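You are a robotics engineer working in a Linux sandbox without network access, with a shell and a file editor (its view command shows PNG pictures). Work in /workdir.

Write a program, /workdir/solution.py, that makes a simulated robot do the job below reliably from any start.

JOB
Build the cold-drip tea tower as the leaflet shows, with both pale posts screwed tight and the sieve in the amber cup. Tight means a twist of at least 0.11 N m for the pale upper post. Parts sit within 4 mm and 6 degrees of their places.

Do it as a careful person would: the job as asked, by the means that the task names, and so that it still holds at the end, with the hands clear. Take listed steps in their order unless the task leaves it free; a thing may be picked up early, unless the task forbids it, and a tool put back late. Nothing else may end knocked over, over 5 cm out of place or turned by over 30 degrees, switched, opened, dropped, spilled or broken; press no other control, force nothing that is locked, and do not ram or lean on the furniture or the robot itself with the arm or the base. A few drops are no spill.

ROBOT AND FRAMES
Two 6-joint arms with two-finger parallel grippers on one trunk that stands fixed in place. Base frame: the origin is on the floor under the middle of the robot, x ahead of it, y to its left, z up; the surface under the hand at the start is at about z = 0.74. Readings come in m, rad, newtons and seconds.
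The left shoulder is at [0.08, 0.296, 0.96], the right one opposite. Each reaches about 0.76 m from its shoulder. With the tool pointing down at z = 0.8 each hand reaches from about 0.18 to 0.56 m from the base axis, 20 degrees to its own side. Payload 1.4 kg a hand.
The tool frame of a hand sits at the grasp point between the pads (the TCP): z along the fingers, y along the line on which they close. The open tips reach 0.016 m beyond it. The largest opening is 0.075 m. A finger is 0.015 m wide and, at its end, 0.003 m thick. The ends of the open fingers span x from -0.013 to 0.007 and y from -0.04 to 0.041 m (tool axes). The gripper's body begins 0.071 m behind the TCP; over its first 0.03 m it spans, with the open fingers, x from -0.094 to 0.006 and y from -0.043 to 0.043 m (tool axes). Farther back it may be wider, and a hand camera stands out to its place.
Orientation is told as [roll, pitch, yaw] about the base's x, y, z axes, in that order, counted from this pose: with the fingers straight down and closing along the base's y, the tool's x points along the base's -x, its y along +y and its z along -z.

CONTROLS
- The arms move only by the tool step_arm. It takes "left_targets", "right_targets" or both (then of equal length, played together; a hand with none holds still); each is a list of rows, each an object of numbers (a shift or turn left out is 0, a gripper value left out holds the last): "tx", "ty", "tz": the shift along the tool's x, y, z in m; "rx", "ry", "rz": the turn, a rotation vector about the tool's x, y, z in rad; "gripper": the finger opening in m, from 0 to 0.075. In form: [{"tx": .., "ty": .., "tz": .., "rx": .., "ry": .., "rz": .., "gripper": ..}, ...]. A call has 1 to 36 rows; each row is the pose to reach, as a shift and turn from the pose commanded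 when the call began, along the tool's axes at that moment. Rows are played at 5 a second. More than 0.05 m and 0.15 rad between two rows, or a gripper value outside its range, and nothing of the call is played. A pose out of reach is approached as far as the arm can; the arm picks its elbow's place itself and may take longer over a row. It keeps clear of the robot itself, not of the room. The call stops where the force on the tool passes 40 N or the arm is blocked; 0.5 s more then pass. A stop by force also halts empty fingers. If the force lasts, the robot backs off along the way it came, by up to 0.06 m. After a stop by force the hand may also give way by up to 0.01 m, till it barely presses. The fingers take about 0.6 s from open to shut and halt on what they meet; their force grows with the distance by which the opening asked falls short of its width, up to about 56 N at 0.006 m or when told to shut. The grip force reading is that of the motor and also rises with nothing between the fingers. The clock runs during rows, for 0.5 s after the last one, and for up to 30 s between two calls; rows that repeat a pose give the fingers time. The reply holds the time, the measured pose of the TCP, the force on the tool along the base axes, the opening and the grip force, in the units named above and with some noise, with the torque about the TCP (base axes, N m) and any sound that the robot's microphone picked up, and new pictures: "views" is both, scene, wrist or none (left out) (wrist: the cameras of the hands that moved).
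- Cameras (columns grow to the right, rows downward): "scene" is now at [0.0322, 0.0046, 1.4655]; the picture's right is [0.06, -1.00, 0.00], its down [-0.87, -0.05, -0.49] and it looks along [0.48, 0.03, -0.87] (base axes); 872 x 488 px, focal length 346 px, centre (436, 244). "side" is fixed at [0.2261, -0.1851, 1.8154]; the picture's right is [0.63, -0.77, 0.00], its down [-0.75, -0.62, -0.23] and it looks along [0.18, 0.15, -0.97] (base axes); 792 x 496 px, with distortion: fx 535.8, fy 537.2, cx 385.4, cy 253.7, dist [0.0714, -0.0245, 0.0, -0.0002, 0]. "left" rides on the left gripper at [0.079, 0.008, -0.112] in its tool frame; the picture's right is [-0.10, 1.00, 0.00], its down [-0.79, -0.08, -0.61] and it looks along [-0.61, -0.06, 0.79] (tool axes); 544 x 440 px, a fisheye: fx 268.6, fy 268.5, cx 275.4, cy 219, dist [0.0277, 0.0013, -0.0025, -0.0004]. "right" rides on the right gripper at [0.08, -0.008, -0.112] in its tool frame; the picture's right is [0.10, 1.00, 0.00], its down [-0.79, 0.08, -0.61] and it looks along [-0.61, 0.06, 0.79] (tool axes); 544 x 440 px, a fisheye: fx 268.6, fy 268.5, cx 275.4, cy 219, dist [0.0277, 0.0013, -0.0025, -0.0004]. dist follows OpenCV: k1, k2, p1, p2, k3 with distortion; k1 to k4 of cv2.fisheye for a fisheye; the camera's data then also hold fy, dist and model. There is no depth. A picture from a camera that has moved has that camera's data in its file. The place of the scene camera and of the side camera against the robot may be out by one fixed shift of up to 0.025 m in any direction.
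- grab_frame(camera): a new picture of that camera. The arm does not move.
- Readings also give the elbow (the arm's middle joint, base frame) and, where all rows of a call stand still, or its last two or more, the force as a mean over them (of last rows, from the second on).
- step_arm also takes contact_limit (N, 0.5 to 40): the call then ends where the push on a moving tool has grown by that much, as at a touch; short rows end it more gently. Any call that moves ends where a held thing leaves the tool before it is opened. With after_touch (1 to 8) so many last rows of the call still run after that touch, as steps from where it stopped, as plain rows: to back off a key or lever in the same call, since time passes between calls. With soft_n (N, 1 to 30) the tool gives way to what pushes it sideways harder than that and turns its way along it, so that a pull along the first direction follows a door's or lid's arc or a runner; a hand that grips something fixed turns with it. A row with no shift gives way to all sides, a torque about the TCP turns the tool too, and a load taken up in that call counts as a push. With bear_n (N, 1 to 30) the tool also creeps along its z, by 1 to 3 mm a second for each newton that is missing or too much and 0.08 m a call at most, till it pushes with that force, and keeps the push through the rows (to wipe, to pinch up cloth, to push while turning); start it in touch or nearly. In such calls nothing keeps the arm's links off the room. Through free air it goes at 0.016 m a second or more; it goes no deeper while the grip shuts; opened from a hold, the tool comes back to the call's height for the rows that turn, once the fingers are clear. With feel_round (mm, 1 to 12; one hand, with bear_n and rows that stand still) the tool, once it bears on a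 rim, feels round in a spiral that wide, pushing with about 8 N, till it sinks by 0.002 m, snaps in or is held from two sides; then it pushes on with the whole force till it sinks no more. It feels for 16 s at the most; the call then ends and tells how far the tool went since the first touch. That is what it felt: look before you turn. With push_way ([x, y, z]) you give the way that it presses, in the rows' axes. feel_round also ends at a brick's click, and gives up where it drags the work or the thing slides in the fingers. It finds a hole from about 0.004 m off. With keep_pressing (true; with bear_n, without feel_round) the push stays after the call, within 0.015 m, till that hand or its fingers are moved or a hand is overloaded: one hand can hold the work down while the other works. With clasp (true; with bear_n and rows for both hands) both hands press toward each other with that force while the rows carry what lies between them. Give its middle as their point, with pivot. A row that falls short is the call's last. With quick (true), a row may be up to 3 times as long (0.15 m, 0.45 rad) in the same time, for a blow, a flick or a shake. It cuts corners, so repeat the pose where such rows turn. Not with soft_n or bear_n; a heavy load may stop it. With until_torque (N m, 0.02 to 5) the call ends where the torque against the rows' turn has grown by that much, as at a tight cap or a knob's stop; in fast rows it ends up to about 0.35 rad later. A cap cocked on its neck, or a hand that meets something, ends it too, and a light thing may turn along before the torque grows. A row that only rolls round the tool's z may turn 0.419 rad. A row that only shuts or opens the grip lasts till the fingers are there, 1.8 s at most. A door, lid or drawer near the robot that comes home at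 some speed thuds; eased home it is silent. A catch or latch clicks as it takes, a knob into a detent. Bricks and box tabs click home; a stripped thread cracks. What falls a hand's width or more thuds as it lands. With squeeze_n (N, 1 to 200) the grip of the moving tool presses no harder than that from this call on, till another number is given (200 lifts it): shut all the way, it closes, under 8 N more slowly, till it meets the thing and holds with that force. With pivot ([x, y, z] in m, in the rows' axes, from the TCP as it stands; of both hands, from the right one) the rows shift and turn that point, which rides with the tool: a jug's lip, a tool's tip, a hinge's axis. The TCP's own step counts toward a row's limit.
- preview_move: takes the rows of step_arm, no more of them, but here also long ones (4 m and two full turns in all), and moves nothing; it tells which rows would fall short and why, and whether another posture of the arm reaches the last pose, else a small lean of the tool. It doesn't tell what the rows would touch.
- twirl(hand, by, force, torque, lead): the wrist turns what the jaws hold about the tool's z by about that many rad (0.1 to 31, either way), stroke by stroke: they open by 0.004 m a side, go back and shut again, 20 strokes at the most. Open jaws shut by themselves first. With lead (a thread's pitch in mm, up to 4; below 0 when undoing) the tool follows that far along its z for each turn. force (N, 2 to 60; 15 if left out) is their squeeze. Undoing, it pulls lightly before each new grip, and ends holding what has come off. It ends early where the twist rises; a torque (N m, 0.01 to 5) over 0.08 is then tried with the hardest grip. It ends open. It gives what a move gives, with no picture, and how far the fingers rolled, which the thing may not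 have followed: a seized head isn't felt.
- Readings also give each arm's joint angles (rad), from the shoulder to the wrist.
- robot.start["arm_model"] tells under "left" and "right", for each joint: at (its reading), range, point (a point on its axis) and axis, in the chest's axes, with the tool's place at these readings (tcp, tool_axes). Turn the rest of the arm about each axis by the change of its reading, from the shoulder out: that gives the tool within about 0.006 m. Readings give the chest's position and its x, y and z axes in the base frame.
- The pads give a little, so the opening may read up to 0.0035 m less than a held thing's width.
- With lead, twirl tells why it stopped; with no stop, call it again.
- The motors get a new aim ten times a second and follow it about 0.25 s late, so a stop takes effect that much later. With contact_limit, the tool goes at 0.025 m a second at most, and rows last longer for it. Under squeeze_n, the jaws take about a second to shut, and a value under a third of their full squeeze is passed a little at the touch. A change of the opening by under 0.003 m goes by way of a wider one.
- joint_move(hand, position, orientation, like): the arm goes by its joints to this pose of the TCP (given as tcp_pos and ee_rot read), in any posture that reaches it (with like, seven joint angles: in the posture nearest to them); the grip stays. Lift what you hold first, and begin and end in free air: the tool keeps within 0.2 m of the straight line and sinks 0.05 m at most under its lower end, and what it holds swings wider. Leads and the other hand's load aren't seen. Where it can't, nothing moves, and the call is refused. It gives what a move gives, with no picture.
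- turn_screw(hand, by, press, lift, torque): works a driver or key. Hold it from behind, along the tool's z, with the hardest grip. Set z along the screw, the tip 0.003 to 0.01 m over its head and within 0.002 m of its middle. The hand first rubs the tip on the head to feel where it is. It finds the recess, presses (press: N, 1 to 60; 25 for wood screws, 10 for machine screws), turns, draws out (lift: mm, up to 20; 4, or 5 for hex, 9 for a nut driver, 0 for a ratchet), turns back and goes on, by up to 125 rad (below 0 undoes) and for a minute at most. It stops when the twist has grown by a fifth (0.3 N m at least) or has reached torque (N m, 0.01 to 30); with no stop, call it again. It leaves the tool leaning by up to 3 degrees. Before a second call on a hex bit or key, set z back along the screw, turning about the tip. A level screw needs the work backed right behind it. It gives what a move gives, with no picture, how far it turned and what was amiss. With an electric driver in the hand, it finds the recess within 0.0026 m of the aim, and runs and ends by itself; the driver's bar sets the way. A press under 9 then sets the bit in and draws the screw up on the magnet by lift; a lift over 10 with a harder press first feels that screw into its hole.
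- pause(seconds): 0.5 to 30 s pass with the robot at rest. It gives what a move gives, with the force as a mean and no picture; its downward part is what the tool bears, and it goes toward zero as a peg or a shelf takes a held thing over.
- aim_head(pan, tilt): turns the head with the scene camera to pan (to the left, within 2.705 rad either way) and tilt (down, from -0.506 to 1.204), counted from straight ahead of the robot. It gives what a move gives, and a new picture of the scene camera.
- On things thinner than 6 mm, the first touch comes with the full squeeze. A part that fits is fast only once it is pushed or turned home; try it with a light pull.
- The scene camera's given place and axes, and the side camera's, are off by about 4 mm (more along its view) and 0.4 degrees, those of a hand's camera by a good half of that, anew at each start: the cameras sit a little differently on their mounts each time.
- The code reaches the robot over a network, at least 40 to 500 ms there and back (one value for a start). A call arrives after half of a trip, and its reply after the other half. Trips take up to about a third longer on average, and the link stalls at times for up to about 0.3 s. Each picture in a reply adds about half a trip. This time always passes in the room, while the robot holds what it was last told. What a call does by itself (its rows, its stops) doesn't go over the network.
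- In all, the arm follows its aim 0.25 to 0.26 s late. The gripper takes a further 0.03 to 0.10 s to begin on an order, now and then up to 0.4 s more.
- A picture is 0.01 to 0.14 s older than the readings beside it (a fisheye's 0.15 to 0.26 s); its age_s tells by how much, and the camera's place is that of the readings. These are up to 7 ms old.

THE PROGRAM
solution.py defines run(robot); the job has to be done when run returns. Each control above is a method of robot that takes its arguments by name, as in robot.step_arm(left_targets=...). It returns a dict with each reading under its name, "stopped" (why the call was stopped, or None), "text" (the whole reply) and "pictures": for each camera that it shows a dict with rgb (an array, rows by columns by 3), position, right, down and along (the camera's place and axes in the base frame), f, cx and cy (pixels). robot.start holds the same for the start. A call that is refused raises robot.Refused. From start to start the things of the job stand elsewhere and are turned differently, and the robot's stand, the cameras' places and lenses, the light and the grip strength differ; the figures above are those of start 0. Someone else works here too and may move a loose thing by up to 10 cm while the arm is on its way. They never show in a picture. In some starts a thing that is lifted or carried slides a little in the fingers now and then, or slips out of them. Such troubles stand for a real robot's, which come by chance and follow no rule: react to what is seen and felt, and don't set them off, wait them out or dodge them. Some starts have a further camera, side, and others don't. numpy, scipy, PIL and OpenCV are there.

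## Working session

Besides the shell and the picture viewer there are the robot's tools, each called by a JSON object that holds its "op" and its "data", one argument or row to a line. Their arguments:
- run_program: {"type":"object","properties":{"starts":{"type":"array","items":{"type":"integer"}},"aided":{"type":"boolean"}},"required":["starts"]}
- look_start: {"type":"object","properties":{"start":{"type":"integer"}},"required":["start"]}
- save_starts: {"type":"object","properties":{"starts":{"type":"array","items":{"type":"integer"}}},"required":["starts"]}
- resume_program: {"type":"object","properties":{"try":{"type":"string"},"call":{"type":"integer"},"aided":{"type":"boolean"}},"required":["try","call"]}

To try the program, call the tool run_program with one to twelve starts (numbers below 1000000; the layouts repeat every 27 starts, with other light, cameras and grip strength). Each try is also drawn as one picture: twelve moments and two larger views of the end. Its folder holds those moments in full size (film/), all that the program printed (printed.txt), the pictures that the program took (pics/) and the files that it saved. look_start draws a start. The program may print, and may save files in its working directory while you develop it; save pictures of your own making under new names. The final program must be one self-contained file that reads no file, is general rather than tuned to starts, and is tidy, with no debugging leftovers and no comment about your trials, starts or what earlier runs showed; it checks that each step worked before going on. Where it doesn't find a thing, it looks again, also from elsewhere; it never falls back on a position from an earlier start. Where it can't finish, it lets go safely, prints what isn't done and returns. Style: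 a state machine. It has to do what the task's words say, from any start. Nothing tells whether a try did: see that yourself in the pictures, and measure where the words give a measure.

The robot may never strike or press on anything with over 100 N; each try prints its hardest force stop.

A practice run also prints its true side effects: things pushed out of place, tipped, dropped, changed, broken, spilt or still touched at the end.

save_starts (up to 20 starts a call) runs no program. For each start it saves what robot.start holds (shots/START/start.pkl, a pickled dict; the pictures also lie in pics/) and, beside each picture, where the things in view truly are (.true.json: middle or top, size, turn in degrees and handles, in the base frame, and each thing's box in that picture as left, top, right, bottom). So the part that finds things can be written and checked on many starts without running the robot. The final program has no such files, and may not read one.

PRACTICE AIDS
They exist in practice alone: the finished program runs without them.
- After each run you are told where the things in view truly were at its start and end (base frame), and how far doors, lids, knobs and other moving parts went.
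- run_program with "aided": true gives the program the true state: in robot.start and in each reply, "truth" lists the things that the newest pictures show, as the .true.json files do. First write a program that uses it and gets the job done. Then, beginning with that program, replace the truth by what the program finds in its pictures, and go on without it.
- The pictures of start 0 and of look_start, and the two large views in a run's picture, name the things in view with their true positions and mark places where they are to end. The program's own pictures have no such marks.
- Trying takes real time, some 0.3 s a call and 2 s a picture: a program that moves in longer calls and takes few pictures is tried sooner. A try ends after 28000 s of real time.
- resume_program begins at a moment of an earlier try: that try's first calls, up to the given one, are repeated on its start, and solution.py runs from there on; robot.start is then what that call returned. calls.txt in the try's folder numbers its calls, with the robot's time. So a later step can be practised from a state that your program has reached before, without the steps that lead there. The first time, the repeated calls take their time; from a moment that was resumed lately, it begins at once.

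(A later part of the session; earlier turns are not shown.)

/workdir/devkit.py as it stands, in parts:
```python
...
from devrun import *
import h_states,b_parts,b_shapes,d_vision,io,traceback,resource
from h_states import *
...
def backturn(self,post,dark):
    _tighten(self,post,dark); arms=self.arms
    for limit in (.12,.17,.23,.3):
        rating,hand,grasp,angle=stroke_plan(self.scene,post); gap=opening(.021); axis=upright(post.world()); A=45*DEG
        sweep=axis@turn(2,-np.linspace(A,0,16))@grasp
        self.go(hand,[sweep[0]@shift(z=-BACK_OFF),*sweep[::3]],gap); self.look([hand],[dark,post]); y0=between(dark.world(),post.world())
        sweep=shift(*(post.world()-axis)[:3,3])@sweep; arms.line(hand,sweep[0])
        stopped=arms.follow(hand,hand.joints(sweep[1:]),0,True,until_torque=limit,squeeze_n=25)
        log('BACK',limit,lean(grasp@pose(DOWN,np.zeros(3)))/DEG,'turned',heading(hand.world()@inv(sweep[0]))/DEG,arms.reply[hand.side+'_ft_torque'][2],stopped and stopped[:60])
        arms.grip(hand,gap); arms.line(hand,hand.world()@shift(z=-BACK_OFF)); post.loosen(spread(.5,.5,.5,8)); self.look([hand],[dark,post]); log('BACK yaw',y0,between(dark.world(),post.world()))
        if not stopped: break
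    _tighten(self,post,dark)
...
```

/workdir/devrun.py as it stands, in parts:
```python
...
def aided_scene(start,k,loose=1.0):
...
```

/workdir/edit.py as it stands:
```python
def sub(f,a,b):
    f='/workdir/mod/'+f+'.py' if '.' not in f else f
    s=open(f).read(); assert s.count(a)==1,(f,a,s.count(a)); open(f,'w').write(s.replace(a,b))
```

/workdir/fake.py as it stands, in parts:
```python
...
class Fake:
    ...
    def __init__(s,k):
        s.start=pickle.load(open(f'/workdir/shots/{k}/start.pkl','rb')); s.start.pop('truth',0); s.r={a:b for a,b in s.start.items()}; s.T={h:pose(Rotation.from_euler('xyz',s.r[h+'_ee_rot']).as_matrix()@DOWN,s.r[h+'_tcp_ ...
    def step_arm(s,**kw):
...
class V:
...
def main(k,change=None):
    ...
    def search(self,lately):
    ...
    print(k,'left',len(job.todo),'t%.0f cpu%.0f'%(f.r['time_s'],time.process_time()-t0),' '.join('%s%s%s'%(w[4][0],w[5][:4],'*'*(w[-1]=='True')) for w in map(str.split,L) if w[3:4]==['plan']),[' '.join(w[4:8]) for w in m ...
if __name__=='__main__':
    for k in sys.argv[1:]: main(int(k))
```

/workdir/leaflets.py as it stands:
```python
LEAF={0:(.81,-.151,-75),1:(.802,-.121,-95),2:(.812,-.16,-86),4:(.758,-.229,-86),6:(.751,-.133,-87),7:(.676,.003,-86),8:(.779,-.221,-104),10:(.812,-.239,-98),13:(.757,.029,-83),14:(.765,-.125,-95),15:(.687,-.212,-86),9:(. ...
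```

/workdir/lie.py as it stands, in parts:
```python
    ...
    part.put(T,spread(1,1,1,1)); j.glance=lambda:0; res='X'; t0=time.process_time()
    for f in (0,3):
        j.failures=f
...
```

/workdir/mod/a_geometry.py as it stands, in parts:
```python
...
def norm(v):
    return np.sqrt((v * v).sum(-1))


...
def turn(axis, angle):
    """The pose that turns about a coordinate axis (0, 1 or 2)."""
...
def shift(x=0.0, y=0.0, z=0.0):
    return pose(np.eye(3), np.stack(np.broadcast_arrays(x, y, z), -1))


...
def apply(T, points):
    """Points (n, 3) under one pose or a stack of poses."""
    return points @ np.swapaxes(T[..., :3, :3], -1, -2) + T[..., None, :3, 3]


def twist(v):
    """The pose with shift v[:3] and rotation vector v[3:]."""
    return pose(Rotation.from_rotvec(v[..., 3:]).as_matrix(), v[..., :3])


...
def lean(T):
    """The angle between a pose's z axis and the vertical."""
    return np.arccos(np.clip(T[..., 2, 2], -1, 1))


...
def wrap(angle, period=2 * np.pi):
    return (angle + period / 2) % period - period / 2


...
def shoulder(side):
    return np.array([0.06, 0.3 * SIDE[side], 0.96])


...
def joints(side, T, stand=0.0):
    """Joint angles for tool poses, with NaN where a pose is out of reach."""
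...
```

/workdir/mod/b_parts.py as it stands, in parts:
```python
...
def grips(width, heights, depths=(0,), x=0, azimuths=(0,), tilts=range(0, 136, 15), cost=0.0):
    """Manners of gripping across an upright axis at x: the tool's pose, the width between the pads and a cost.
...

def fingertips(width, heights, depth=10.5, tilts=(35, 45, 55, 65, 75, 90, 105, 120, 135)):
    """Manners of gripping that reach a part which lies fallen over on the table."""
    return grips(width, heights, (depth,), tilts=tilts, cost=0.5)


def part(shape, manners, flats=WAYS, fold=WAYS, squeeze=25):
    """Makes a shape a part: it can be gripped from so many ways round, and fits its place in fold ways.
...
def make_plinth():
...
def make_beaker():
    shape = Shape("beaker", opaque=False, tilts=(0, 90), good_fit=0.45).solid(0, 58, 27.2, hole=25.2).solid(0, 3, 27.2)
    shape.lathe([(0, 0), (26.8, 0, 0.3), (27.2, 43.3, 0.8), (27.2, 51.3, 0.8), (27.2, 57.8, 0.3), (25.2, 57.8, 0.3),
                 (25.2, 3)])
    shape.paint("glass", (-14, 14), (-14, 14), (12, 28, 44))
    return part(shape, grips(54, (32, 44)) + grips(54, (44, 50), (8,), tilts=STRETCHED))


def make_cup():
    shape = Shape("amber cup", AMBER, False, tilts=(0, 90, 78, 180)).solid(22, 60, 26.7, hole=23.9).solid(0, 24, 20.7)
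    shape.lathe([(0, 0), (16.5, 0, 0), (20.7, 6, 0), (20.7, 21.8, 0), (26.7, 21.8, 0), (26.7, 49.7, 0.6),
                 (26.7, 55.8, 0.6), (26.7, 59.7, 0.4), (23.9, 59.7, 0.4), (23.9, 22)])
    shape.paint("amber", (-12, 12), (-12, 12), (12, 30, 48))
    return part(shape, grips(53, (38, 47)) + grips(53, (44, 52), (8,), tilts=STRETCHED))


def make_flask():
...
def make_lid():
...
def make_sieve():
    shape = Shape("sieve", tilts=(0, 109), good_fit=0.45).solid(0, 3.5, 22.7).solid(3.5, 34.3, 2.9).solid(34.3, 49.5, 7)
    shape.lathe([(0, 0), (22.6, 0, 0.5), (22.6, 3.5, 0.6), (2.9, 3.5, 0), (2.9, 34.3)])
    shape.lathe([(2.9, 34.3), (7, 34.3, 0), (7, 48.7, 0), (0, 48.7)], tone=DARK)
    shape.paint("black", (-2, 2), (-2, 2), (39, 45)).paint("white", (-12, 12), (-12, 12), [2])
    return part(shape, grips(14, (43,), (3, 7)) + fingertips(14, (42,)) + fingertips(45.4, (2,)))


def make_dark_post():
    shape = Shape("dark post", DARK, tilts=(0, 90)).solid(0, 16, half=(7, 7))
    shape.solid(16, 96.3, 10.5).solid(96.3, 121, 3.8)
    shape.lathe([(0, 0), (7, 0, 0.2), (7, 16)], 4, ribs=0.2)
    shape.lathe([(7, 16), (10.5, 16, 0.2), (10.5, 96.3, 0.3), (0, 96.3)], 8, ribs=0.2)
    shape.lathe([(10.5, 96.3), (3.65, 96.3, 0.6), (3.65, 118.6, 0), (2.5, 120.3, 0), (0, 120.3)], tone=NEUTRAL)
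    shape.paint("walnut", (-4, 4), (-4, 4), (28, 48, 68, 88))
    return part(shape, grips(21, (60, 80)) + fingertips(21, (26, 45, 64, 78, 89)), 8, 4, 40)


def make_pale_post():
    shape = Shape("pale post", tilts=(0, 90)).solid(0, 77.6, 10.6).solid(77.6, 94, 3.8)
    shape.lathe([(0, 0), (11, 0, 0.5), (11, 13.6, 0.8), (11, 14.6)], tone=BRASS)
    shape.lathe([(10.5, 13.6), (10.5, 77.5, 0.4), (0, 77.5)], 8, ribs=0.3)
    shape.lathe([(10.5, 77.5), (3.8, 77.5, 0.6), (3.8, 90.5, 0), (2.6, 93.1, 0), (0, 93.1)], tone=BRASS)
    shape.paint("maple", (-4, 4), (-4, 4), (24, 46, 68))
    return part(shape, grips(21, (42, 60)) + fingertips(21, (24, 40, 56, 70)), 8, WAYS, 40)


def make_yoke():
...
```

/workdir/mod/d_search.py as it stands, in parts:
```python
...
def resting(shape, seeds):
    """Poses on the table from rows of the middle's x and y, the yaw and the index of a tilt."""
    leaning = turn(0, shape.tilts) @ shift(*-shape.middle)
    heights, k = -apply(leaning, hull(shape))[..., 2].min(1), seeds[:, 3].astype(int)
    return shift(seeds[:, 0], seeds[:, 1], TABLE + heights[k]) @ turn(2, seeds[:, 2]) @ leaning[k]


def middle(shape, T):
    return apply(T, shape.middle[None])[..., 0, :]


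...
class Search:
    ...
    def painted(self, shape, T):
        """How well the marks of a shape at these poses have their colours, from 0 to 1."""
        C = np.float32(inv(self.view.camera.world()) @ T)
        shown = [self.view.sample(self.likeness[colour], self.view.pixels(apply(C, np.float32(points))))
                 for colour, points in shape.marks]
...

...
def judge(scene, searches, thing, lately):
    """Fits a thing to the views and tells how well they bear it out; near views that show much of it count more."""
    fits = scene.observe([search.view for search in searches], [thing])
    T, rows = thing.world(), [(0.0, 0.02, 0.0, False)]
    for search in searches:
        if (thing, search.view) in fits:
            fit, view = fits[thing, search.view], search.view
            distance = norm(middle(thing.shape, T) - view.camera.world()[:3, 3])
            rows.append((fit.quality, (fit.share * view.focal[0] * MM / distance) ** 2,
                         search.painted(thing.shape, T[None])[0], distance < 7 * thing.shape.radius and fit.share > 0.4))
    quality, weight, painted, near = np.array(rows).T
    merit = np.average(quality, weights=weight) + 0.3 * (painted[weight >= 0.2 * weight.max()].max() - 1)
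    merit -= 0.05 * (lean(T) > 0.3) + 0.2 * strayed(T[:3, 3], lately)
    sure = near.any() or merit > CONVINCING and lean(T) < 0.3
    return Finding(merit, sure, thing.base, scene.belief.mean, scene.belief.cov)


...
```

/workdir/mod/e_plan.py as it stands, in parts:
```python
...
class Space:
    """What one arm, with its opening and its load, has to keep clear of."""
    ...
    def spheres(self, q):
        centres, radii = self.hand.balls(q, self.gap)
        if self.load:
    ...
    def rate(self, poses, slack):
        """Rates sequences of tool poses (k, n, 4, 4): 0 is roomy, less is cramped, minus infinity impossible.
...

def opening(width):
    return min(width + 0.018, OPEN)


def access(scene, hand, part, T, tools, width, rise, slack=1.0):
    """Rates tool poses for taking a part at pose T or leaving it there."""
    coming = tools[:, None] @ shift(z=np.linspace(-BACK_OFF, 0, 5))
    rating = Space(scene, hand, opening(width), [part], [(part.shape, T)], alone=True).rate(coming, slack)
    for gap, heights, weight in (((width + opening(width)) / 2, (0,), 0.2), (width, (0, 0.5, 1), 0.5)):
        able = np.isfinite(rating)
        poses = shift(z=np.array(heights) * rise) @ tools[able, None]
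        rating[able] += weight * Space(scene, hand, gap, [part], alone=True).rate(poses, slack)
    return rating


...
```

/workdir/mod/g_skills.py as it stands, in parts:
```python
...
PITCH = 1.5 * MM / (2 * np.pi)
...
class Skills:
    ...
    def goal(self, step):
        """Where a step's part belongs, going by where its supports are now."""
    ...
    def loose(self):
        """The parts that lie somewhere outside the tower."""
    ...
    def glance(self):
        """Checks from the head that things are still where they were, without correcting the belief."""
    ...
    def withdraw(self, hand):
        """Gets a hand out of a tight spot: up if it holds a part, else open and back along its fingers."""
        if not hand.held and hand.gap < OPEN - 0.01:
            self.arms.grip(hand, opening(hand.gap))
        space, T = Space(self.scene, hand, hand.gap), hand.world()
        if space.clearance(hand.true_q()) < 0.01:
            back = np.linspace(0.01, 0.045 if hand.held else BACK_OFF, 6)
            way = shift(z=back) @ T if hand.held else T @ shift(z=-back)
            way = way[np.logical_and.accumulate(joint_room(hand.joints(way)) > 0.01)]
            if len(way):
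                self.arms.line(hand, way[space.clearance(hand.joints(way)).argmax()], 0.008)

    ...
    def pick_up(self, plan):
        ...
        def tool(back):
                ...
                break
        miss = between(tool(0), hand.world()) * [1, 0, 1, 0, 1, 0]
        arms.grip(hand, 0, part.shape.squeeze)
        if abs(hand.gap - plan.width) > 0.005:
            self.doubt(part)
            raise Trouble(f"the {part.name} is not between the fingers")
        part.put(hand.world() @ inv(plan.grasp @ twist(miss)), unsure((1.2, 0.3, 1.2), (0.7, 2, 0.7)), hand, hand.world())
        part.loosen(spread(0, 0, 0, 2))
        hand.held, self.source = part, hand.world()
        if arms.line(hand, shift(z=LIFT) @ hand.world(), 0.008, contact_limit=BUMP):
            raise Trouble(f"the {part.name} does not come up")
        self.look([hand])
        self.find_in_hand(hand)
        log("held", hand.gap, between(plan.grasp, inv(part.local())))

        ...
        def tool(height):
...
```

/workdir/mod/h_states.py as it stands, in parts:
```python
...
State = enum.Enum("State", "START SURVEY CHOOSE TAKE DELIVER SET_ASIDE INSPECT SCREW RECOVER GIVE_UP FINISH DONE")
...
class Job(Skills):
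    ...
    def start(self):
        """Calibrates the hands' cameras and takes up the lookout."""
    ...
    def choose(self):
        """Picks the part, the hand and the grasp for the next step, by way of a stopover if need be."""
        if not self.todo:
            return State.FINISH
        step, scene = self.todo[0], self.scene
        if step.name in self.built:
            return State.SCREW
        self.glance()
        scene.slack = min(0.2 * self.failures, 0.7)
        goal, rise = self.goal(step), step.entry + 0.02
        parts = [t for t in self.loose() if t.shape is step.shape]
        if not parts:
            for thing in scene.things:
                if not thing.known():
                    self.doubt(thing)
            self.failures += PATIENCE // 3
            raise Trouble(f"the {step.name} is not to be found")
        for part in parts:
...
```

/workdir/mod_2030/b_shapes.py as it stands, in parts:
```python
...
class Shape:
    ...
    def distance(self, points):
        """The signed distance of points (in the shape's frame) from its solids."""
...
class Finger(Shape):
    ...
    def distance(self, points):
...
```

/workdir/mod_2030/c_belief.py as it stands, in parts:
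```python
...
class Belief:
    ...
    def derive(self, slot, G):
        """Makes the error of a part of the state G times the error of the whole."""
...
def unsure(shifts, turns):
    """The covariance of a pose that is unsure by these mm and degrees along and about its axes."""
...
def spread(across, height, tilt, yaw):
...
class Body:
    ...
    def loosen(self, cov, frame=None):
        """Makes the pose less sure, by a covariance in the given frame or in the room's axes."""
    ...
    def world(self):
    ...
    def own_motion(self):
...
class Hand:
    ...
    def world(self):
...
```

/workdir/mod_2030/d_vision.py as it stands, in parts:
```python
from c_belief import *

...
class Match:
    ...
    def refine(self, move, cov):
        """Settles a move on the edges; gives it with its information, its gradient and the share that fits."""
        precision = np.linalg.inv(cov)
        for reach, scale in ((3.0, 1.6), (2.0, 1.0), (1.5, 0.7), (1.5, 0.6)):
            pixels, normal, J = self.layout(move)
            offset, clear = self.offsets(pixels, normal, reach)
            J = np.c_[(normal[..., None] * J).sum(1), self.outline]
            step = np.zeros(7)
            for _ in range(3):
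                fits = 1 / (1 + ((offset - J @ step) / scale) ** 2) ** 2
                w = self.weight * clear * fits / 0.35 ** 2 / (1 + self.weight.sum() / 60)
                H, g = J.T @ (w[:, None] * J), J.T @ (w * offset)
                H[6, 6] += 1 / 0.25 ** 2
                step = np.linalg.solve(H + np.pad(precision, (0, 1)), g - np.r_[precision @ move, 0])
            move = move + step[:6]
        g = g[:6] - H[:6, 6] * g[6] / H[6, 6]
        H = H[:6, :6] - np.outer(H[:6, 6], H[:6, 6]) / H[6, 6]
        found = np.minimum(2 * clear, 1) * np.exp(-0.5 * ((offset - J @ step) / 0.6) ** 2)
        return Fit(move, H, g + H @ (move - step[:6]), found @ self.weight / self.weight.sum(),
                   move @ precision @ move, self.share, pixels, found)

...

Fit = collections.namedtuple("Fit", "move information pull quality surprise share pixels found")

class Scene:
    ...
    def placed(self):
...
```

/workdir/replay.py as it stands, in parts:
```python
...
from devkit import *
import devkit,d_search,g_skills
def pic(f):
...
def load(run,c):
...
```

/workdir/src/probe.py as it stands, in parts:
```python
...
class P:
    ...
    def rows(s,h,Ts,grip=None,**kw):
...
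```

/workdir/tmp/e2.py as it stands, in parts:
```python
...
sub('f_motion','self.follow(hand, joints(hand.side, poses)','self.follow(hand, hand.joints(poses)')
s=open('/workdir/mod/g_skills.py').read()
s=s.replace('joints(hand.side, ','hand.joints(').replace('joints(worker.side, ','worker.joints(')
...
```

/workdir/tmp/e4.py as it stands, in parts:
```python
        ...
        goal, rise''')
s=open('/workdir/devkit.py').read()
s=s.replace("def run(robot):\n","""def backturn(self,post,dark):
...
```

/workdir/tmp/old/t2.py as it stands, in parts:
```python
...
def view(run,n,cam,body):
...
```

View /workdir/tmp/m.png

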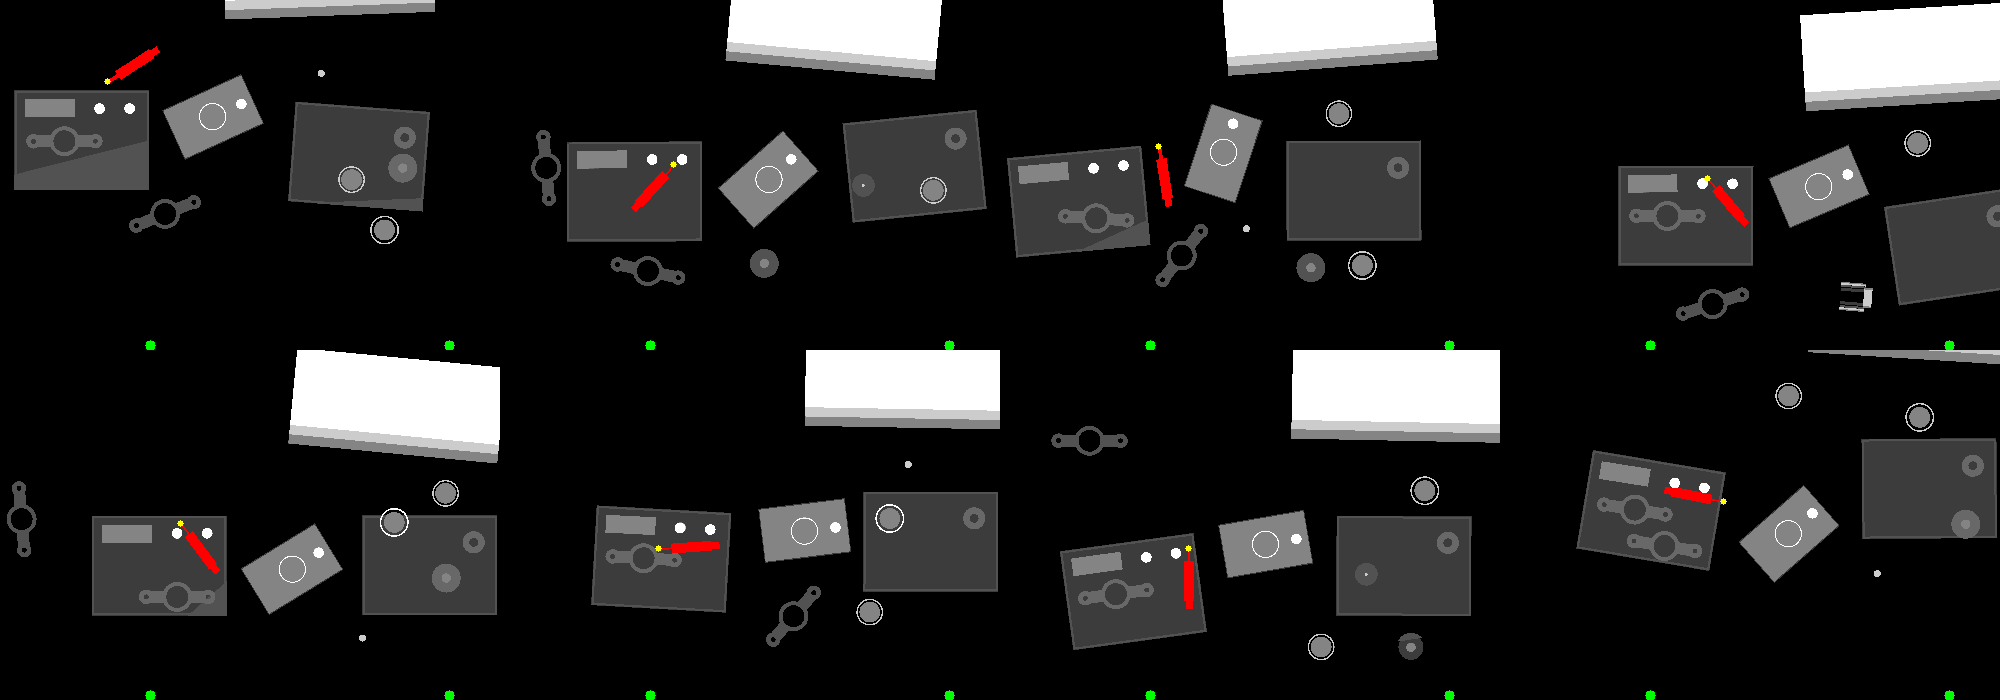

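```bash
cd /workdir; grep -n "opening(\|slack" mod/*.py | grep -v "def rate" | cut -c1-170; python3 - <<'E'
from edit import sub
sub('e_plan','''def opening(width):
    return min(width + 0.018, OPEN)
''','''def opening(scene, width):
    return min(width + 0.018 - 0.012 * scene.slack, OPEN)
''')
sub('e_plan','''    rating = Space(scene, hand, opening(width), [part], [(part.shape, T)], alone=True).rate(coming, slack)
    for gap, heights, weight in (((width + opening(width)) / 2, (0,), 0.2), (width, (0, 0.5, 1), 0.5)):
''','''    wide = opening(scene, width)
    rating = Space(scene, hand, wide, [part], [(part.shape, T)], alone=True).rate(coming, slack)
    for gap, heights, weight in (((width + wide) / 2, (0,), 0.2), (width, (0, 0.5, 1), 0.5)):
''')
import re
s=open('mod/g_skills.py').read(); s=s.replace('opening(','opening(self.scene, '); open('mod/g_skills.py','w').write(s)
sub('devkit.py','gap=opening(.021)','gap=.039')
sub('h_states','''        step, scene = self.todo[0], self.scene
        if step.name in self.built:
            return State.SCREW
        self.glance()
        scene.slack = min(0.2 * self.failures, 0.7)
''','''        step, scene = self.todo[0], self.scene
        scene.slack = np.clip(0.2 * (self.failures - 1), 0, 0.75)
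        if step.name in self.built:
            return State.SCREW
        self.glance()
''')
sub('b_parts','''def fingertips(width, heights, depth=10.5, tilts=(35, 45, 55, 65, 75, 90, 105, 120, 135)):
    """Manners of gripping that reach a part which lies fallen over on the table."""
    return grips(width, heights, (depth,), tilts=tilts, cost=0.5)
''','''def fingertips(width, heights, depth=10.5, tilts=(35, 45, 55, 65, 75, 90, 105, 120, 135), cost=0.5):
    """Manners of gripping that reach a part which lies fallen over on the table."""
    return grips(width, heights, (depth,), tilts=tilts, cost=cost)
''')
sub('b_parts','''    return part(shape, grips(21, (60, 80)) + fingertips(21, (26, 45, 64, 78, 89)), 8, 4, 40)
''','''    by_stud = fingertips(7.3, (108, 114), cost=2)
    return part(shape, grips(21, (60, 80)) + fingertips(21, (22, 45, 64, 78, 89)) + by_stud, 8, 4, 40)
''')
sub('b_parts','''    return part(shape, grips(21, (42, 60)) + fingertips(21, (24, 40, 56, 70)), 8, WAYS, 40)
''','''    return part(shape, grips(21, (42, 60)) + fingertips(21, (7, 24, 40, 56, 70)), 8, WAYS, 40)
''')
sub('lie.py','for f in (0,3):','for f in (0,3,5,6,7):')
E
python3 lie.py "second pale" 1 24 > tmp/l1.txt & python3 lie.py "second dark" 1 24; wait; cat tmp/l1.txt
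```

```text
mod/d_vision.py:210:        self.things, self.wall, self.slack = [], 0.66, 0.0
mod/e_plan.py:80:        slack, from 0 to 1, cuts the margins: a plan is made with little, and is kept to as long as it works with all.
mod/e_plan.py:85:        reached = np.flatnonzero(room > 0.02 - 0.017 * slack)
mod/e_plan.py:92:            rating[able] = np.where((gaps > np.where(finger, 1 * MM, 5 * MM) - slack * 3 * MM).all(1), -cost, -np.inf)
mod/e_plan.py:171:def opening(width):
mod/e_plan.py:175:def access(scene, hand, part, T, tools, width, rise, slack=1.0):
mod/e_plan.py:178:    rating = Space(scene, hand, opening(width), [part], [(part.shape, T)], alone=True).rate(coming, slack)
mod/e_plan.py:179:    for gap, heights, weight in (((width + opening(width)) / 2, (0,), 0.2), (width, (0, 0.5, 1), 0.5)):
mod/e_plan.py:182:        rating[able] += weight * Space(scene, hand, gap, [part], alone=True).rate(poses, slack)
mod/e_plan.py:191:        table[chosen] = access(scene, hand, part, T, T @ shape.grasps[chosen], width, rise, scene.slack)
mod/g_skills.py:176:            self.arms.grip(hand, opening(hand.gap))
mod/g_skills.py:189:        hand, part, arms, gap = plan.hand, plan.part, self.arms, opening(plan.width)
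mod/g_skills.py:310:        self.arms.grip(hand, opening(hand.gap))
mod/g_skills.py:326:        gap, shares = opening(post.shape.widths[0]), np.linspace(0, 1, int(angle / 0.105) + 2)
mod/h_states.py:79:        scene.slack = min(0.2 * self.failures, 0.7)
second dark 90.0 s-1.6! s-3.6 d-3.8 d-2.7 X(0.67,0.33,False) s-1.9 s-3.0 s-1.5 s-5.9! s-1.8 d-1.2 s-3.5! d-1.4 s-2.5! s-2.1! X(0.41,0.22,True) s-3.5! d-5.2! X(0.44,0.22,True) s-2.1 s-1.7 s-2.0 d-5.5 s-1.1 cpu 29
second pale 90.0 s-2.9! s-1.4 d-1.6 d-1.2 d-2.5 d-1.5 d-1.8 d-1.4 d-1.3 d-1.3 d-4.7! s-1.5 d-1.1 d-1.5 d-1.5 d-1.1 d-3.2 d-1.2 s-1.4 d-1.2 d-1.2 d-1.3 X(0.57,0.15,False) d-1.2 cpu 10
```

```bash
cd /workdir; cat > an39.py <<'E'
from devkit import *
import collections
D=collections.defaultdict(list)
for k in range(27):
    st=pickle.load(open(f'shots/{k}/start.pkl','rb')); sc=aided_scene(st,k)
    for t in sc.placed():
        if t.shape in (YOKE,BEAKER,CUP,SIEVE,FLASK,LID,PLINTH,DARK_POST,PALE_POST):
            m=middle(t.shape,t.world()); P=apply(t.world(),t.shape.spheres[:,:3])
            gap=min((o.shape.distance(apply(inv(o.world()),P))-t.shape.spheres[:,3]).min() for o in sc.placed() if o is not t and o.shape not in FIXTURES)
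            D[t.name].append((m[0],m[1],min(norm((m-shoulder(s))[:2]) for s in SIDE),gap,lean(t.world())/DEG))
for n,v in D.items():
    v=np.array(v); print(n,len(v),'x',np.percentile(v[:,0],[0,50,100]).round(2),'y',np.percentile(v[:,1],[0,50,100]).round(2),'reach',np.sort(v[:,2])[[0,-3,-2,-1]].round(3),'gap',np.sort(v[:,3])[:4].round(3),'lean',np.unique(v[:,4].round(-1),return_counts=True))
E
python3 an39.py; (time python3 fake.py 3) 2>&1 | grep -v "^$\|user\|sys"
```

```text
plinth 27 x [0.26 0.44 0.58] y [-0.06  0.03  0.19] reach [0.25 0.57 0.57 0.59] gap [0.01 0.03 0.03 0.03] lean (array([0.]), array([27]))
dark post 54 x [0.37 0.48 0.58] y [0.27 0.38 0.54] reach [0.32 0.51 0.55 0.57] gap [0.03 0.03 0.03 0.03] lean (array([0.]), array([54]))
pale post 54 x [0.38 0.48 0.58] y [0.14 0.24 0.41] reach [0.32 0.52 0.53 0.53] gap [0.03 0.04 0.04 0.04] lean (array([0.]), array([54]))
yoke 54 x [0.19 0.4  0.72] y [-0.08  0.3   0.68] reach [0.18 0.61 0.64 0.67] gap [0.02 0.02 0.02 0.02] lean (array([0.]), array([54]))
beaker 27 x [0.2  0.4  0.63] y [-0.45 -0.09  0.13] reach [0.21 0.57 0.58 0.61] gap [0.01 0.01 0.02 0.03] lean (array([0.]), array([27]))
amber cup 27 x [0.2  0.44 0.71] y [-0.42 -0.14  0.1 ] reach [0.27 0.62 0.65 0.7 ] gap [-0.01 -0.    0.01  0.01] lean (array([0.]), array([27]))
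sieve 27 x [0.22 0.52 0.66] y [-0.48 -0.15  0.23] reach [0.23 0.61 0.64 0.64] gap [-0.01  0.01  0.01  0.02] lean (array([0.]), array([27]))
blue flask 27 x [0.2  0.46 0.66] y [-0.45 -0.23 -0.03] reach [0.23 0.54 0.55 0.6 ] gap [0.01 0.03 0.03 0.03] lean (array([ 0., 50., 90.]), array([21,  1,  5]))
lid 27 x [0.2  0.36 0.64] y [-0.47 -0.23  0.1 ] reach [0.17 0.57 0.58 0.58] gap [-0.02  0.01  0.01  0.03] lean (array([0.]), array([27]))
3 left 0 t833 cpu17 r-0.4 l-0.4 l-0.4 l-0.4 l-0.4 l-0.4 r-0.6 r-0.4 l-0.4 r-0.4 l-0.5 ['left 0.503 90 45', 'right 0.717 135 30'] []
real	0m18.030s
```

```bash
cd /workdir; cat > synth.py <<'E'
# planner test on made-up layouts: python3 synth.py FROM TO
from fake import *
import fake
if not os.path.exists('/workdir/tmp/places.pkl'):
    D=collections.defaultdict(list)
    for k in range(27):
        for t in aided_scene(pickle.load(open(f'/workdir/shots/{k}/start.pkl','rb')),k).placed(): D[t.name].append(middle(t.shape,t.world()) if len(t.shape.solids) else 0)
    pickle.dump(D,open('/workdir/tmp/places.pkl','wb'))
D=pickle.load(open('/workdir/tmp/places.pkl','rb'))
def changer(k):
    def change(job):
        rng=np.random.default_rng(k); sc=job.scene; S=shift(*rng.uniform(-.015,.015,2))
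        for t in sc.placed():
            if t.shape is not UNSEEN and t.parent is None: t.put(S@t.world(),spread(1,1,1,1))
        def gap(t,T):
            P=apply(T,t.shape.spheres[:,:3])
            return min((o.shape.distance(apply(inv(o.world()),P))-t.shape.spheres[:,3]).min() for o in sc.placed() if o is not t and o.shape is not UNSEEN and (o.shape is not BOARD or t.shape is PLINTH))
        p=job.built['plinth']
        for _ in range(20):
            T=shift(*rng.uniform(-.015,.015,2))@p.world()@turn(2,rng.uniform(-1.6,1.6))
            if gap(p,T)>.012: p.put(T,spread(1,1,1,1)); break
        for t in job.loose():
            if t.shape in (DARK_POST,PALE_POST) or rng.random()<.3: continue
            for _ in range(300):
                m=D[t.name][rng.integers(len(D[t.name]))]+rng.uniform(-.04,.04,3)
                T=resting(t.shape,np.array([[m[0],m[1],rng.uniform(-3.14,3.14),t.shape is FLASK and rng.choice([1,1,1,3])]],float))[0]
                P=apply(T,t.shape.spheres[:,:3]); ins=[(b.shape.high[:2]-abs(apply(inv(b.world()),P)[:,:2])).min(1) for b in sc.placed() if b.shape is BOARD]
                if any(i.min()>.01 for i in ins): T=shift(z=.008)@T
                elif any(i.max()>-.015 for i in ins): continue
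                if gap(t,T)>.015 and m[0]>.2 and m[1]<.62 and min(norm((m-shoulder(s))[:2]) for s in SIDE)<.66: t.put(T,spread(1,1,1,1)); break
        sc.wall=max([.66]+[t.world()[1,3]+.15 for t in job.loose()])
    return change
if __name__=='__main__':
    for k in (range(int(sys.argv[1]),int(sys.argv[2])) if len(sys.argv)==3 and int(sys.argv[2])>int(sys.argv[1]) else map(int,sys.argv[1:])): main(k,changer(k))
E
python3 synth.py 1000 1001; (timeout 500 python3 synth.py 1001 1020 > tmp/s1.txt 2>&1 &  timeout 500 python3 synth.py 1020 1040 > tmp/s2.txt 2>&1; wait); cat tmp/s1.txt tmp/s2.txt | cut -c1-330
```

```text
1000 left 0 t901 cpu18 l-0.3 l-0.4 l-0.4 l-0.5 l-0.5 l-0.4 l-1.5 r-0.9* l-0.4 l-0.9 r-0.6 l-0.5 ['left 0.244 90 45', 'left 0.503 90 60'] []
1001 left 0 t839 cpu20 r-0.3 l-0.4 l-0.4 l-0.4 l-0.4 l-0.4 r-0.7 r-0.5 r-1.1 r-0.7 l-0.5 ['left 0.473 90 45', 'left 0.504 90 45'] []
1002 left 0 t888 cpu20 r-0.3 l-0.4 l-0.4 l-0.4 l-0.4 l-0.4 r-0.6 r-0.4 l-0.5 r-1.5* r-0.5 r-0.4 ['right 0.502 90 45', 'left 0.701 180 0'] []
1003 left 0 t833 cpu19 r-0.3 l-0.4 l-0.4 l-0.4 l-0.4 l-0.4 r-0.6 r-0.4 l-0.5 r-0.4 r-0.4 ['left 0.498 90 45', 'right 0.708 135 45'] []
1004 left 0 t838 cpu17 r-0.3 l-0.4 l-0.4 l-0.4 l-0.4 l-0.4 l-0.6 r-0.4 l-1.1 r-0.4 r-0.4 ['left 0.499 90 45', 'left 0.577 180 15'] []
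1005 left 0 t881 cpu20 r-0.5 l-0.4 l-0.4 l-0.4 l-0.4 l-0.4 l-0.6 l-0.4 l-0.7 r-0.9 r-0.5 ['right 0.493 90 60', 'left 0.498 90 45'] []
1006 left 0 t804 cpu18 l-0.4 l-0.5 l-0.4 l-0.4 l-0.5 l-0.4 r-1.9 r-0.4 l-0.7 r-0.8 l-0.7 ['left 0.781 225 0', 'left 0.659 180 0'] []
1007 left 0 t922 cpu22 r-0.4 l-0.4 l-0.5 l-0.9 l-0.4 r-0.6 r-0.7 r-0.4 l-1.9* l-0.6 r-0.5 l-0.7 ['left 0.5 90 60', 'right 0.46 90 60'] []
1008 left 0 t898 cpu20 r-0.5 l-0.4 l-0.4 l-0.4 l-0.4 l-0.4 r-0.7 r-0.4 l-1.0 r-0.4 r-0.5 ['left 0.502 90 45', 'right -0.18 45 60'] []
1009 left 0 t929 cpu22 r-0.4 l-0.4 l-1.2 l-1.4 l-0.4 l-0.8 r-0.6 r-0.4 l-1.6* l-0.7 r-0.5 r-0.6 ['left 0.497 90 60', 'right -0.763 45 60'] []
1010 left 0 t852 cpu18 l-0.3 l-0.5 l-0.4 l-0.4 l-0.5 l-0.4 r-0.7 r-0.4 l-1.1 r-0.7 r-0.6 ['right 0.15 90 60', 'left 0.501 90 60'] []
1011 left 0 t904 cpu15 r-0.4 l-0.4 l-0.4 l-1.0 l-0.4 l-0.4 r-0.6 r-0.4 l-0.9 r-0.4 r-0.6 ['left 0.499 90 45', 'right -0.211 45 75'] []
1012 left 0 t889 cpu17 r-1.0 l-0.4 l-0.4 l-0.4 l-0.4 l-0.4 l-0.8 l-0.5 l-0.7 r-1.0 l-0.4 ['left 0.482 90 45', 'left 0.502 90 45'] []
1013 left 0 t818 cpu17 r-0.3 l-0.4 l-0.4 l-0.8 l-0.4 l-0.4 l-0.7 r-0.6 l-0.7 r-2.4 r-0.5 ['left 0.501 90 45', 'left 0.598 180 15'] []
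1014 left 0 t914 cpu18 r-0.4 l-0.4 l-0.4 l-0.4 l-0.5 l-0.4 r-0.6 r-0.4 l-3.1* l-0.5 r-0.8 r-0.5 ['right 0.493 90 45', 'left 0.504 90 60'] []
1015 left 0 t840 cpu16 r-0.4 l-0.4 l-0.4 l-0.6 l-0.4 l-0.4 r-0.6 r-0.4 l-0.6 r-0.4 r-0.4 ['right 0.595 135 30', 'left 0.503 90 45'] []
1016 left 0 t866 cpu16 l-0.3 l-0.4 l-0.4 l-0.4 l-0.4 l-0.4 l-0.6 r-0.4 l-0.5 r-0.4 l-0.5 ['right 0.504 90 45', 'left 0.501 90 45'] []
1017 left 0 t889 cpu20 r-0.4 l-0.4 l-0.4 r-0.5 l-0.4 l-0.4 r-0.6 l-0.5 l-0.5 r-1.7* r-0.4 r-0.6 ['left 0.499 90 60', 'right 0.532 135 45'] []
1018 left 0 t995 cpu33 r-1.5 l-0.5 l-0.4 l-0.5 l-0.5 l-0.4 r-1.1* l-0.6 l-1.4 l-1.2* l-0.5 r-0.7 r-1.0* l-0.4 ['left 0.113 90 60', 'left 0.494 90 60'] []
1019 left 0 t948 cpu22 r-0.5 l-0.5 l-0.4 r-0.7 l-0.6 l-0.4 l-0.9 l-0.5 l-2.8* l-0.7 r-0.5 l-0.9 ['left -0.315 45 60', 'left 0.491 90 60'] []
1020 left 0 t853 cpu19 r-0.4 l-0.4 l-0.4 l-0.5 l-0.4 l-0.4 r-0.6 r-0.4 l-1.3 r-0.4 l-1.7 ['left 0.489 90 45', 'right 0.49 90 45'] []
1021 left 0 t894 cpu16 l-0.4 l-0.4 l-0.4 l-0.6 l-0.4 l-0.4 r-0.6 r-0.5 l-0.6 r-0.5 r-0.6 ['left 0.501 90 45', 'left -0.19 45 60'] []
1022 left 0 t868 cpu15 r-0.3 l-0.4 l-0.4 l-0.4 l-0.4 l-0.4 l-1.5 r-0.7 l-0.9 r-0.5 r-0.4 ['left 0.455 90 45', 'left 0.504 90 45'] []
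1023 left 0 t861 cpu17 l-0.3 l-0.4 l-0.4 l-0.5 l-0.4 l-0.4 r-0.7 l-0.4 l-0.8 r-0.8 l-0.5 ['left 0.476 90 45', 'left 0.505 90 45'] []
1024 left 0 t875 cpu19 l-1.1 l-0.4 l-0.4 l-0.5 l-0.4 l-0.4 r-1.1 l-0.4 l-0.7 r-0.5 l-0.5 ['left 0.463 90 45', 'left 0.502 90 45'] []
1025 left 0 t821 cpu19 r-0.5 l-0.4 l-0.4 l-0.4 l-0.4 l-0.4 l-1.0 r-0.4 l-0.7 r-0.8 r-0.4 ['left 0.853 180 0', 'left 0.639 135 15'] []
1026 left 0 t854 cpu18 r-0.4 l-0.4 l-0.5 l-0.6 l-0.4 l-0.6 r-0.7 r-0.5 l-0.8 l-0.4 l-0.6 ['left 0.506 90 60', 'right 0.459 90 75'] []
1027 left 0 t903 cpu23 l-0.4 l-0.4 l-0.4 l-0.5 l-0.4 l-0.5 r-0.9 r-1.0 l-0.8 r-0.6 r-0.9* l-0.5 ['left 0.502 90 60', 'right 0.3 90 75'] []
1028 left 0 t849 cpu19 r-0.4 l-0.4 l-0.4 l-0.4 l-0.4 l-0.4 r-0.7 r-0.5 l-0.5 r-0.5 l-0.5 ['left 0.46 90 45', 'left 0.502 90 45'] []
1029 left 0 t841 cpu18 r-0.4 l-0.4 l-0.4 l-0.4 l-0.4 l-0.4 r-0.6 r-0.3 l-1.0 r-0.4 r-0.4 ['left 0.501 90 45', 'right 0.736 135 30'] []
1030 left 0 t861 cpu19 l-0.6 l-0.4 l-0.4 l-0.4 l-0.4 l-0.4 l-0.7 r-0.4 l-0.6 r-0.6 r-0.4 ['right 0.504 90 45', 'left 0.501 90 45'] []
1031 left 0 t875 cpu17 r-0.4 l-0.4 l-0.4 l-0.4 l-0.4 l-0.4 l-0.8 r-0.4 l-0.7 l-0.4 l-0.4 ['left 0.499 90 45', 'left 0.501 90 45'] []
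1032 left 0 t864 cpu20 l-0.3 l-0.4 l-0.4 l-0.5 l-0.4 l-0.4 l-0.6 l-1.3 l-0.8 r-1.1 r-0.5 ['right 0.482 90 60', 'left 0.501 90 60'] []
1033 left 0 t821 cpu16 l-0.4 l-0.5 l-0.5 l-0.4 l-0.4 l-0.4 l-0.8 r-0.7 l-0.5 r-1.1 r-0.6 ['left 0.899 180 0', 'left 0.815 180 0'] []
1034 left 0 t955 cpu21 r-0.4 l-0.4 l-1.6 l-0.6 l-0.4 l-0.9 l-1.1* r-0.6 r-0.7 l-0.8 r-0.5 l-0.7 ['left 0.506 90 60', 'right -0.464 45 75'] []
1035 left 0 t854 cpu15 r-0.3 l-0.4 l-0.4 l-0.5 l-0.4 l-0.4 l-0.6 l-0.4 l-0.5 r-1.0 r-0.4 ['left 0.497 90 60', 'left 0.498 90 60'] []
1036 left 0 t851 cpu15 l-0.4 l-0.4 l-0.6 l-0.5 l-0.4 l-0.8 r-0.6 r-0.4 l-1.1 r-0.8 r-0.9 ['left 0.495 90 60', 'right 0.475 90 75'] []
1037 left 0 t868 cpu18 r-0.3 l-0.5 l-0.4 l-0.6 l-0.5 l-0.4 r-0.7 r-0.4 r-0.5 r-0.8 l-0.5 ['right 0.749 135 60', 'left 0.497 90 60'] []
1038 left 0 t867 cpu14 r-0.3 l-0.4 l-0.4 l-0.5 l-0.4 l-0.4 l-0.6 r-0.6 l-0.8 r-0.9 r-0.5 ['left 0.501 90 60', 'left 0.272 90 30'] []
1039 left 0 t997 cpu24 l-0.4 l-0.4 l-0.4 l-0.4 l-0.4 l-0.4 r-1.1* l-0.7 r-0.8* l-0.4 l-0.4 r-1.7* l-0.9 l-0.5 ['left 0.485 90 45', 'left 0.505 90 45'] []
```

```bash
cd /workdir; python3 build.py; awk 'length>120{print NR": "$0}' built.py
```

```text
used once: survey
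used once: choose
used once: deliver
used once: inspect
used once: screw
used once: give_up
long lines [522, 598, 1178, 1189, 1235, 1378, 1381, 1777, 1887, 1931, 1980, 2012, 2111, 2112, 2119] lines 2227
522: PLINTH, BEAKER, CUP, FLASK, LID, SIEVE = make_plinth(), make_beaker(), make_cup(), make_flask(), make_lid(), make_sieve()
598:         self.belief.derive(self.slot, np.linalg.solve(self.own_motion(), (shared if motion is None else motion) - shared))
1178:                          search.painted(thing.shape, T[None])[0], distance < 7 * thing.shape.radius and fit.share > 0.4))
1189:     others = [t for t in scene.placed() if t is not thing and t.shape.marks and (t.shape is BOARD) == (thing.shape is BOARD)]
1235:             options.append((sum((fit.quality - 0.4) * len(fit.found) for fit in fits.values()), belief.mean, belief.cov))
1378:             return joints(side, shift(*far[0] * inward + far[1] * UP - far[2] * T[:3, 2] + RANDOM.normal(0, 0.03, 3)) @ T)
1381:         return np.clip(q + RANDOM.random() * (self.tips[RANDOM.integers(2)] - q) + detour, JOINT_LOW + 0.06, JOINT_HIGH - 0.06)
1777:         scene.wall = max([scene.wall] + [middle(t.shape, t.world())[1] + 0.15 for t in self.loose() if t not in self.doubted])
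1887:         part.put(hand.world() @ inv(plan.grasp @ twist(miss)), unsure((1.2, 0.3, 1.2), (0.7, 2, 0.7)), hand, hand.world())
1931:             if not np.isfinite(access(self.scene, hand, part, self.goal(step) @ way, tool(0)[None], hand.gap, entry)[0]):
1980:         """Turns a pale post down a dark one's stud, stroke by stroke, until the twist has stopped two strokes in a row."""
2012:             post.put(post.world() @ shift(z=-turned * PITCH) @ turn(2, wrap(-turned, np.pi / 4)), spread(0.3, 0.3, 0.3, 2), dark)
2111:         options = [take_option(scene, hand, part, part.world(), 0.03 * self.failures) for part in parts for hand in self.hands]
2112:         self.plan, self.stopover = max((transfer(scene, o, goal, rise) for o in options), key=lambda plan: plan.rating), None
2119:                 if plan.rating > rating + 1 and (total := plan.rating + onward(scene, plan.part, T, goal, rise)) > rating:
```

```bash
cd /workdir; python3 - <<'E'
from edit import sub
sub('b_parts','''PLINTH, BEAKER, CUP, FLASK, LID, SIEVE = make_plinth(), make_beaker(), make_cup(), make_flask(), make_lid(), make_sieve()
DARK_POST, PALE_POST, YOKE = make_dark_post(), make_pale_post(), make_yoke()
''','''BEAKER, CUP, FLASK, LID, SIEVE = make_beaker(), make_cup(), make_flask(), make_lid(), make_sieve()
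PLINTH, DARK_POST, PALE_POST, YOKE = make_plinth(), make_dark_post(), make_pale_post(), make_yoke()
''')
sub('c_belief','''        self.belief.derive(self.slot, np.linalg.solve(self.own_motion(), (shared if motion is None else motion) - shared))
''','''        motion = shared if motion is None else motion
        self.belief.derive(self.slot, np.linalg.solve(self.own_motion(), motion - shared))
''')
sub('d_search','''            rows.append((fit.quality, (fit.share * view.focal[0] * MM / distance) ** 2,
                         search.painted(thing.shape, T[None])[0], distance < 7 * thing.shape.radius and fit.share > 0.4))
''','''            close = distance < 7 * thing.shape.radius and fit.share > 0.4
            rows.append((fit.quality, (fit.share * view.focal[0] * MM / distance) ** 2,
                         search.painted(thing.shape, T[None])[0], close))
''')
sub('d_search','''    others = [t for t in scene.placed() if t is not thing and t.shape.marks and (t.shape is BOARD) == (thing.shape is BOARD)]
''','''    others = [t for t in scene.placed()
              if t is not thing and t.shape.marks and (t.shape is BOARD) == (thing.shape is BOARD)]
''')
sub('d_search','''            options.append((sum((fit.quality - 0.4) * len(fit.found) for fit in fits.values()), belief.mean, belief.cov))
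''','''            merit = sum((fit.quality - 0.4) * fit.count for fit in fits.values())
            options.append((merit, belief.mean, belief.cov))
''')
sub('d_vision','''move @ precision @ move, self.share, pixels, found)''','''move @ precision @ move, self.share, len(pixels))''')
sub('d_vision','''surprise share pixels found")''','''surprise share count")''')
sub('e_plan','''            return joints(side, shift(*far[0] * inward + far[1] * UP - far[2] * T[:3, 2] + RANDOM.normal(0, 0.03, 3)) @ T)
''','''            move = far[0] * inward + far[1] * UP - far[2] * T[:3, 2] + RANDOM.normal(0, 0.03, 3)
            return joints(side, shift(*move) @ T)
''')
sub('e_plan','''        return np.clip(q + RANDOM.random() * (self.tips[RANDOM.integers(2)] - q) + detour, JOINT_LOW + 0.06, JOINT_HIGH - 0.06)
''','''        ahead = RANDOM.random() * (self.tips[RANDOM.integers(2)] - q)
        return np.clip(q + ahead + detour, JOINT_LOW + 0.06, JOINT_HIGH - 0.06)
''')
sub('g_skills','''        scene.wall = max([scene.wall] + [middle(t.shape, t.world())[1] + 0.15 for t in self.loose() if t not in self.doubted])
''','''        found = [thing for thing in self.loose() if thing not in self.doubted]
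        scene.wall = max([scene.wall] + [middle(t.shape, t.world())[1] + 0.15 for t in found])
''')
sub('g_skills','''        part.put(hand.world() @ inv(plan.grasp @ twist(miss)), unsure((1.2, 0.3, 1.2), (0.7, 2, 0.7)), hand, hand.world())
        part.loosen(spread(0, 0, 0, 2))
        hand.held, self.source = part, hand.world()
''','''        hand.held, self.source = part, hand.world()
        part.put(self.source @ inv(plan.grasp @ twist(miss)), unsure((1.2, 0.3, 1.2), (0.7, 2, 0.7)), hand, self.source)
        part.loosen(spread(0, 0, 0, 2))
''')
sub('g_skills','''            if not np.isfinite(access(self.scene, hand, part, self.goal(step) @ way, tool(0)[None], hand.gap, entry)[0]):
''','''            rating = access(self.scene, hand, part, self.goal(step) @ way, tool(0)[None], hand.gap, entry)[0]
            if not np.isfinite(rating):
''')
sub('g_skills','''"""Turns a pale post down a dark one's stud, stroke by stroke, until the twist has stopped two strokes in a row."""''','''"""Turns a pale post down a dark one's stud, stroke by stroke, until the twist stops two strokes in a row."""''')
sub('g_skills','''            post.put(post.world() @ shift(z=-turned * PITCH) @ turn(2, wrap(-turned, np.pi / 4)), spread(0.3, 0.3, 0.3, 2), dark)
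''','''            screwed = shift(z=-turned * PITCH) @ turn(2, wrap(-turned, np.pi / 4))
            post.put(post.world() @ screwed, spread(0.3, 0.3, 0.3, 2), dark)
''')
E
grep -n "pixels\|found" dev.py | head; sed -n 72,112p mod/h_states.py
```

```text
10:        for u,g in zip(f.pixels,f.found):
13:        c=(fits[0].pixels.min(0)+fits[0].pixels.max(0))/2 if crop is None else np.array(crop)
        """Picks the part, the hand and the grasp for the next step, by way of a stopover if need be."""
        if not self.todo:
            return State.FINISH
        step, scene = self.todo[0], self.scene
        scene.slack = np.clip(0.2 * (self.failures - 1), 0, 0.75)
        if step.name in self.built:
            return State.SCREW
        self.glance()
        goal, rise = self.goal(step), step.entry + 0.02
        parts = [t for t in self.loose() if t.shape is step.shape]
        if not parts:
            for thing in scene.things:
                if not thing.known():
                    self.doubt(thing)
            self.failures += PATIENCE // 3
            raise Trouble(f"the {step.name} is not to be found")
        for part in parts:
            if norm(middle(part.shape, part.world()) - middle(part.shape, goal)) < 0.03:
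                parts = [part]
                if self.sits(part, step):
                    return self.accept(part, step)
        options = [take_option(scene, hand, part, part.world(), 0.03 * self.failures) for part in parts for hand in self.hands]
        self.plan, self.stopover = max((transfer(scene, o, goal, rise) for o in options), key=lambda plan: plan.rating), None
        rating = self.plan.rating
        if rating < ROOMY:
            able = [option for option in options if np.isfinite(option.ratings.max())]
            part = max(options, key=lambda option: option.ratings.max()).part
            for T in free_places(scene, self.built["plinth"], part, 32 * bool(able)):
                plan = max((transfer(scene, o, T, 0.02) for o in able if o.part is part), key=lambda plan: plan.rating)
                if plan.rating > rating + 1 and (total := plan.rating + onward(scene, plan.part, T, goal, rise)) > rating:
                    self.plan, self.stopover, rating = plan, T, total
        log("plan", self.plan.hand.side, rating, lean(self.plan.grasp @ pose(DOWN, np.zeros(3))) / DEG, self.plan.width, self.stopover is not None)
        if not np.isfinite(rating):
            for part in parts:
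                self.doubt(part)
            raise Trouble(f"no grasp brings the {step.name} to its place")
        return State.TAKE

    def take(self):
        self.offers = 0
        self.pick_up(self.plan)
```

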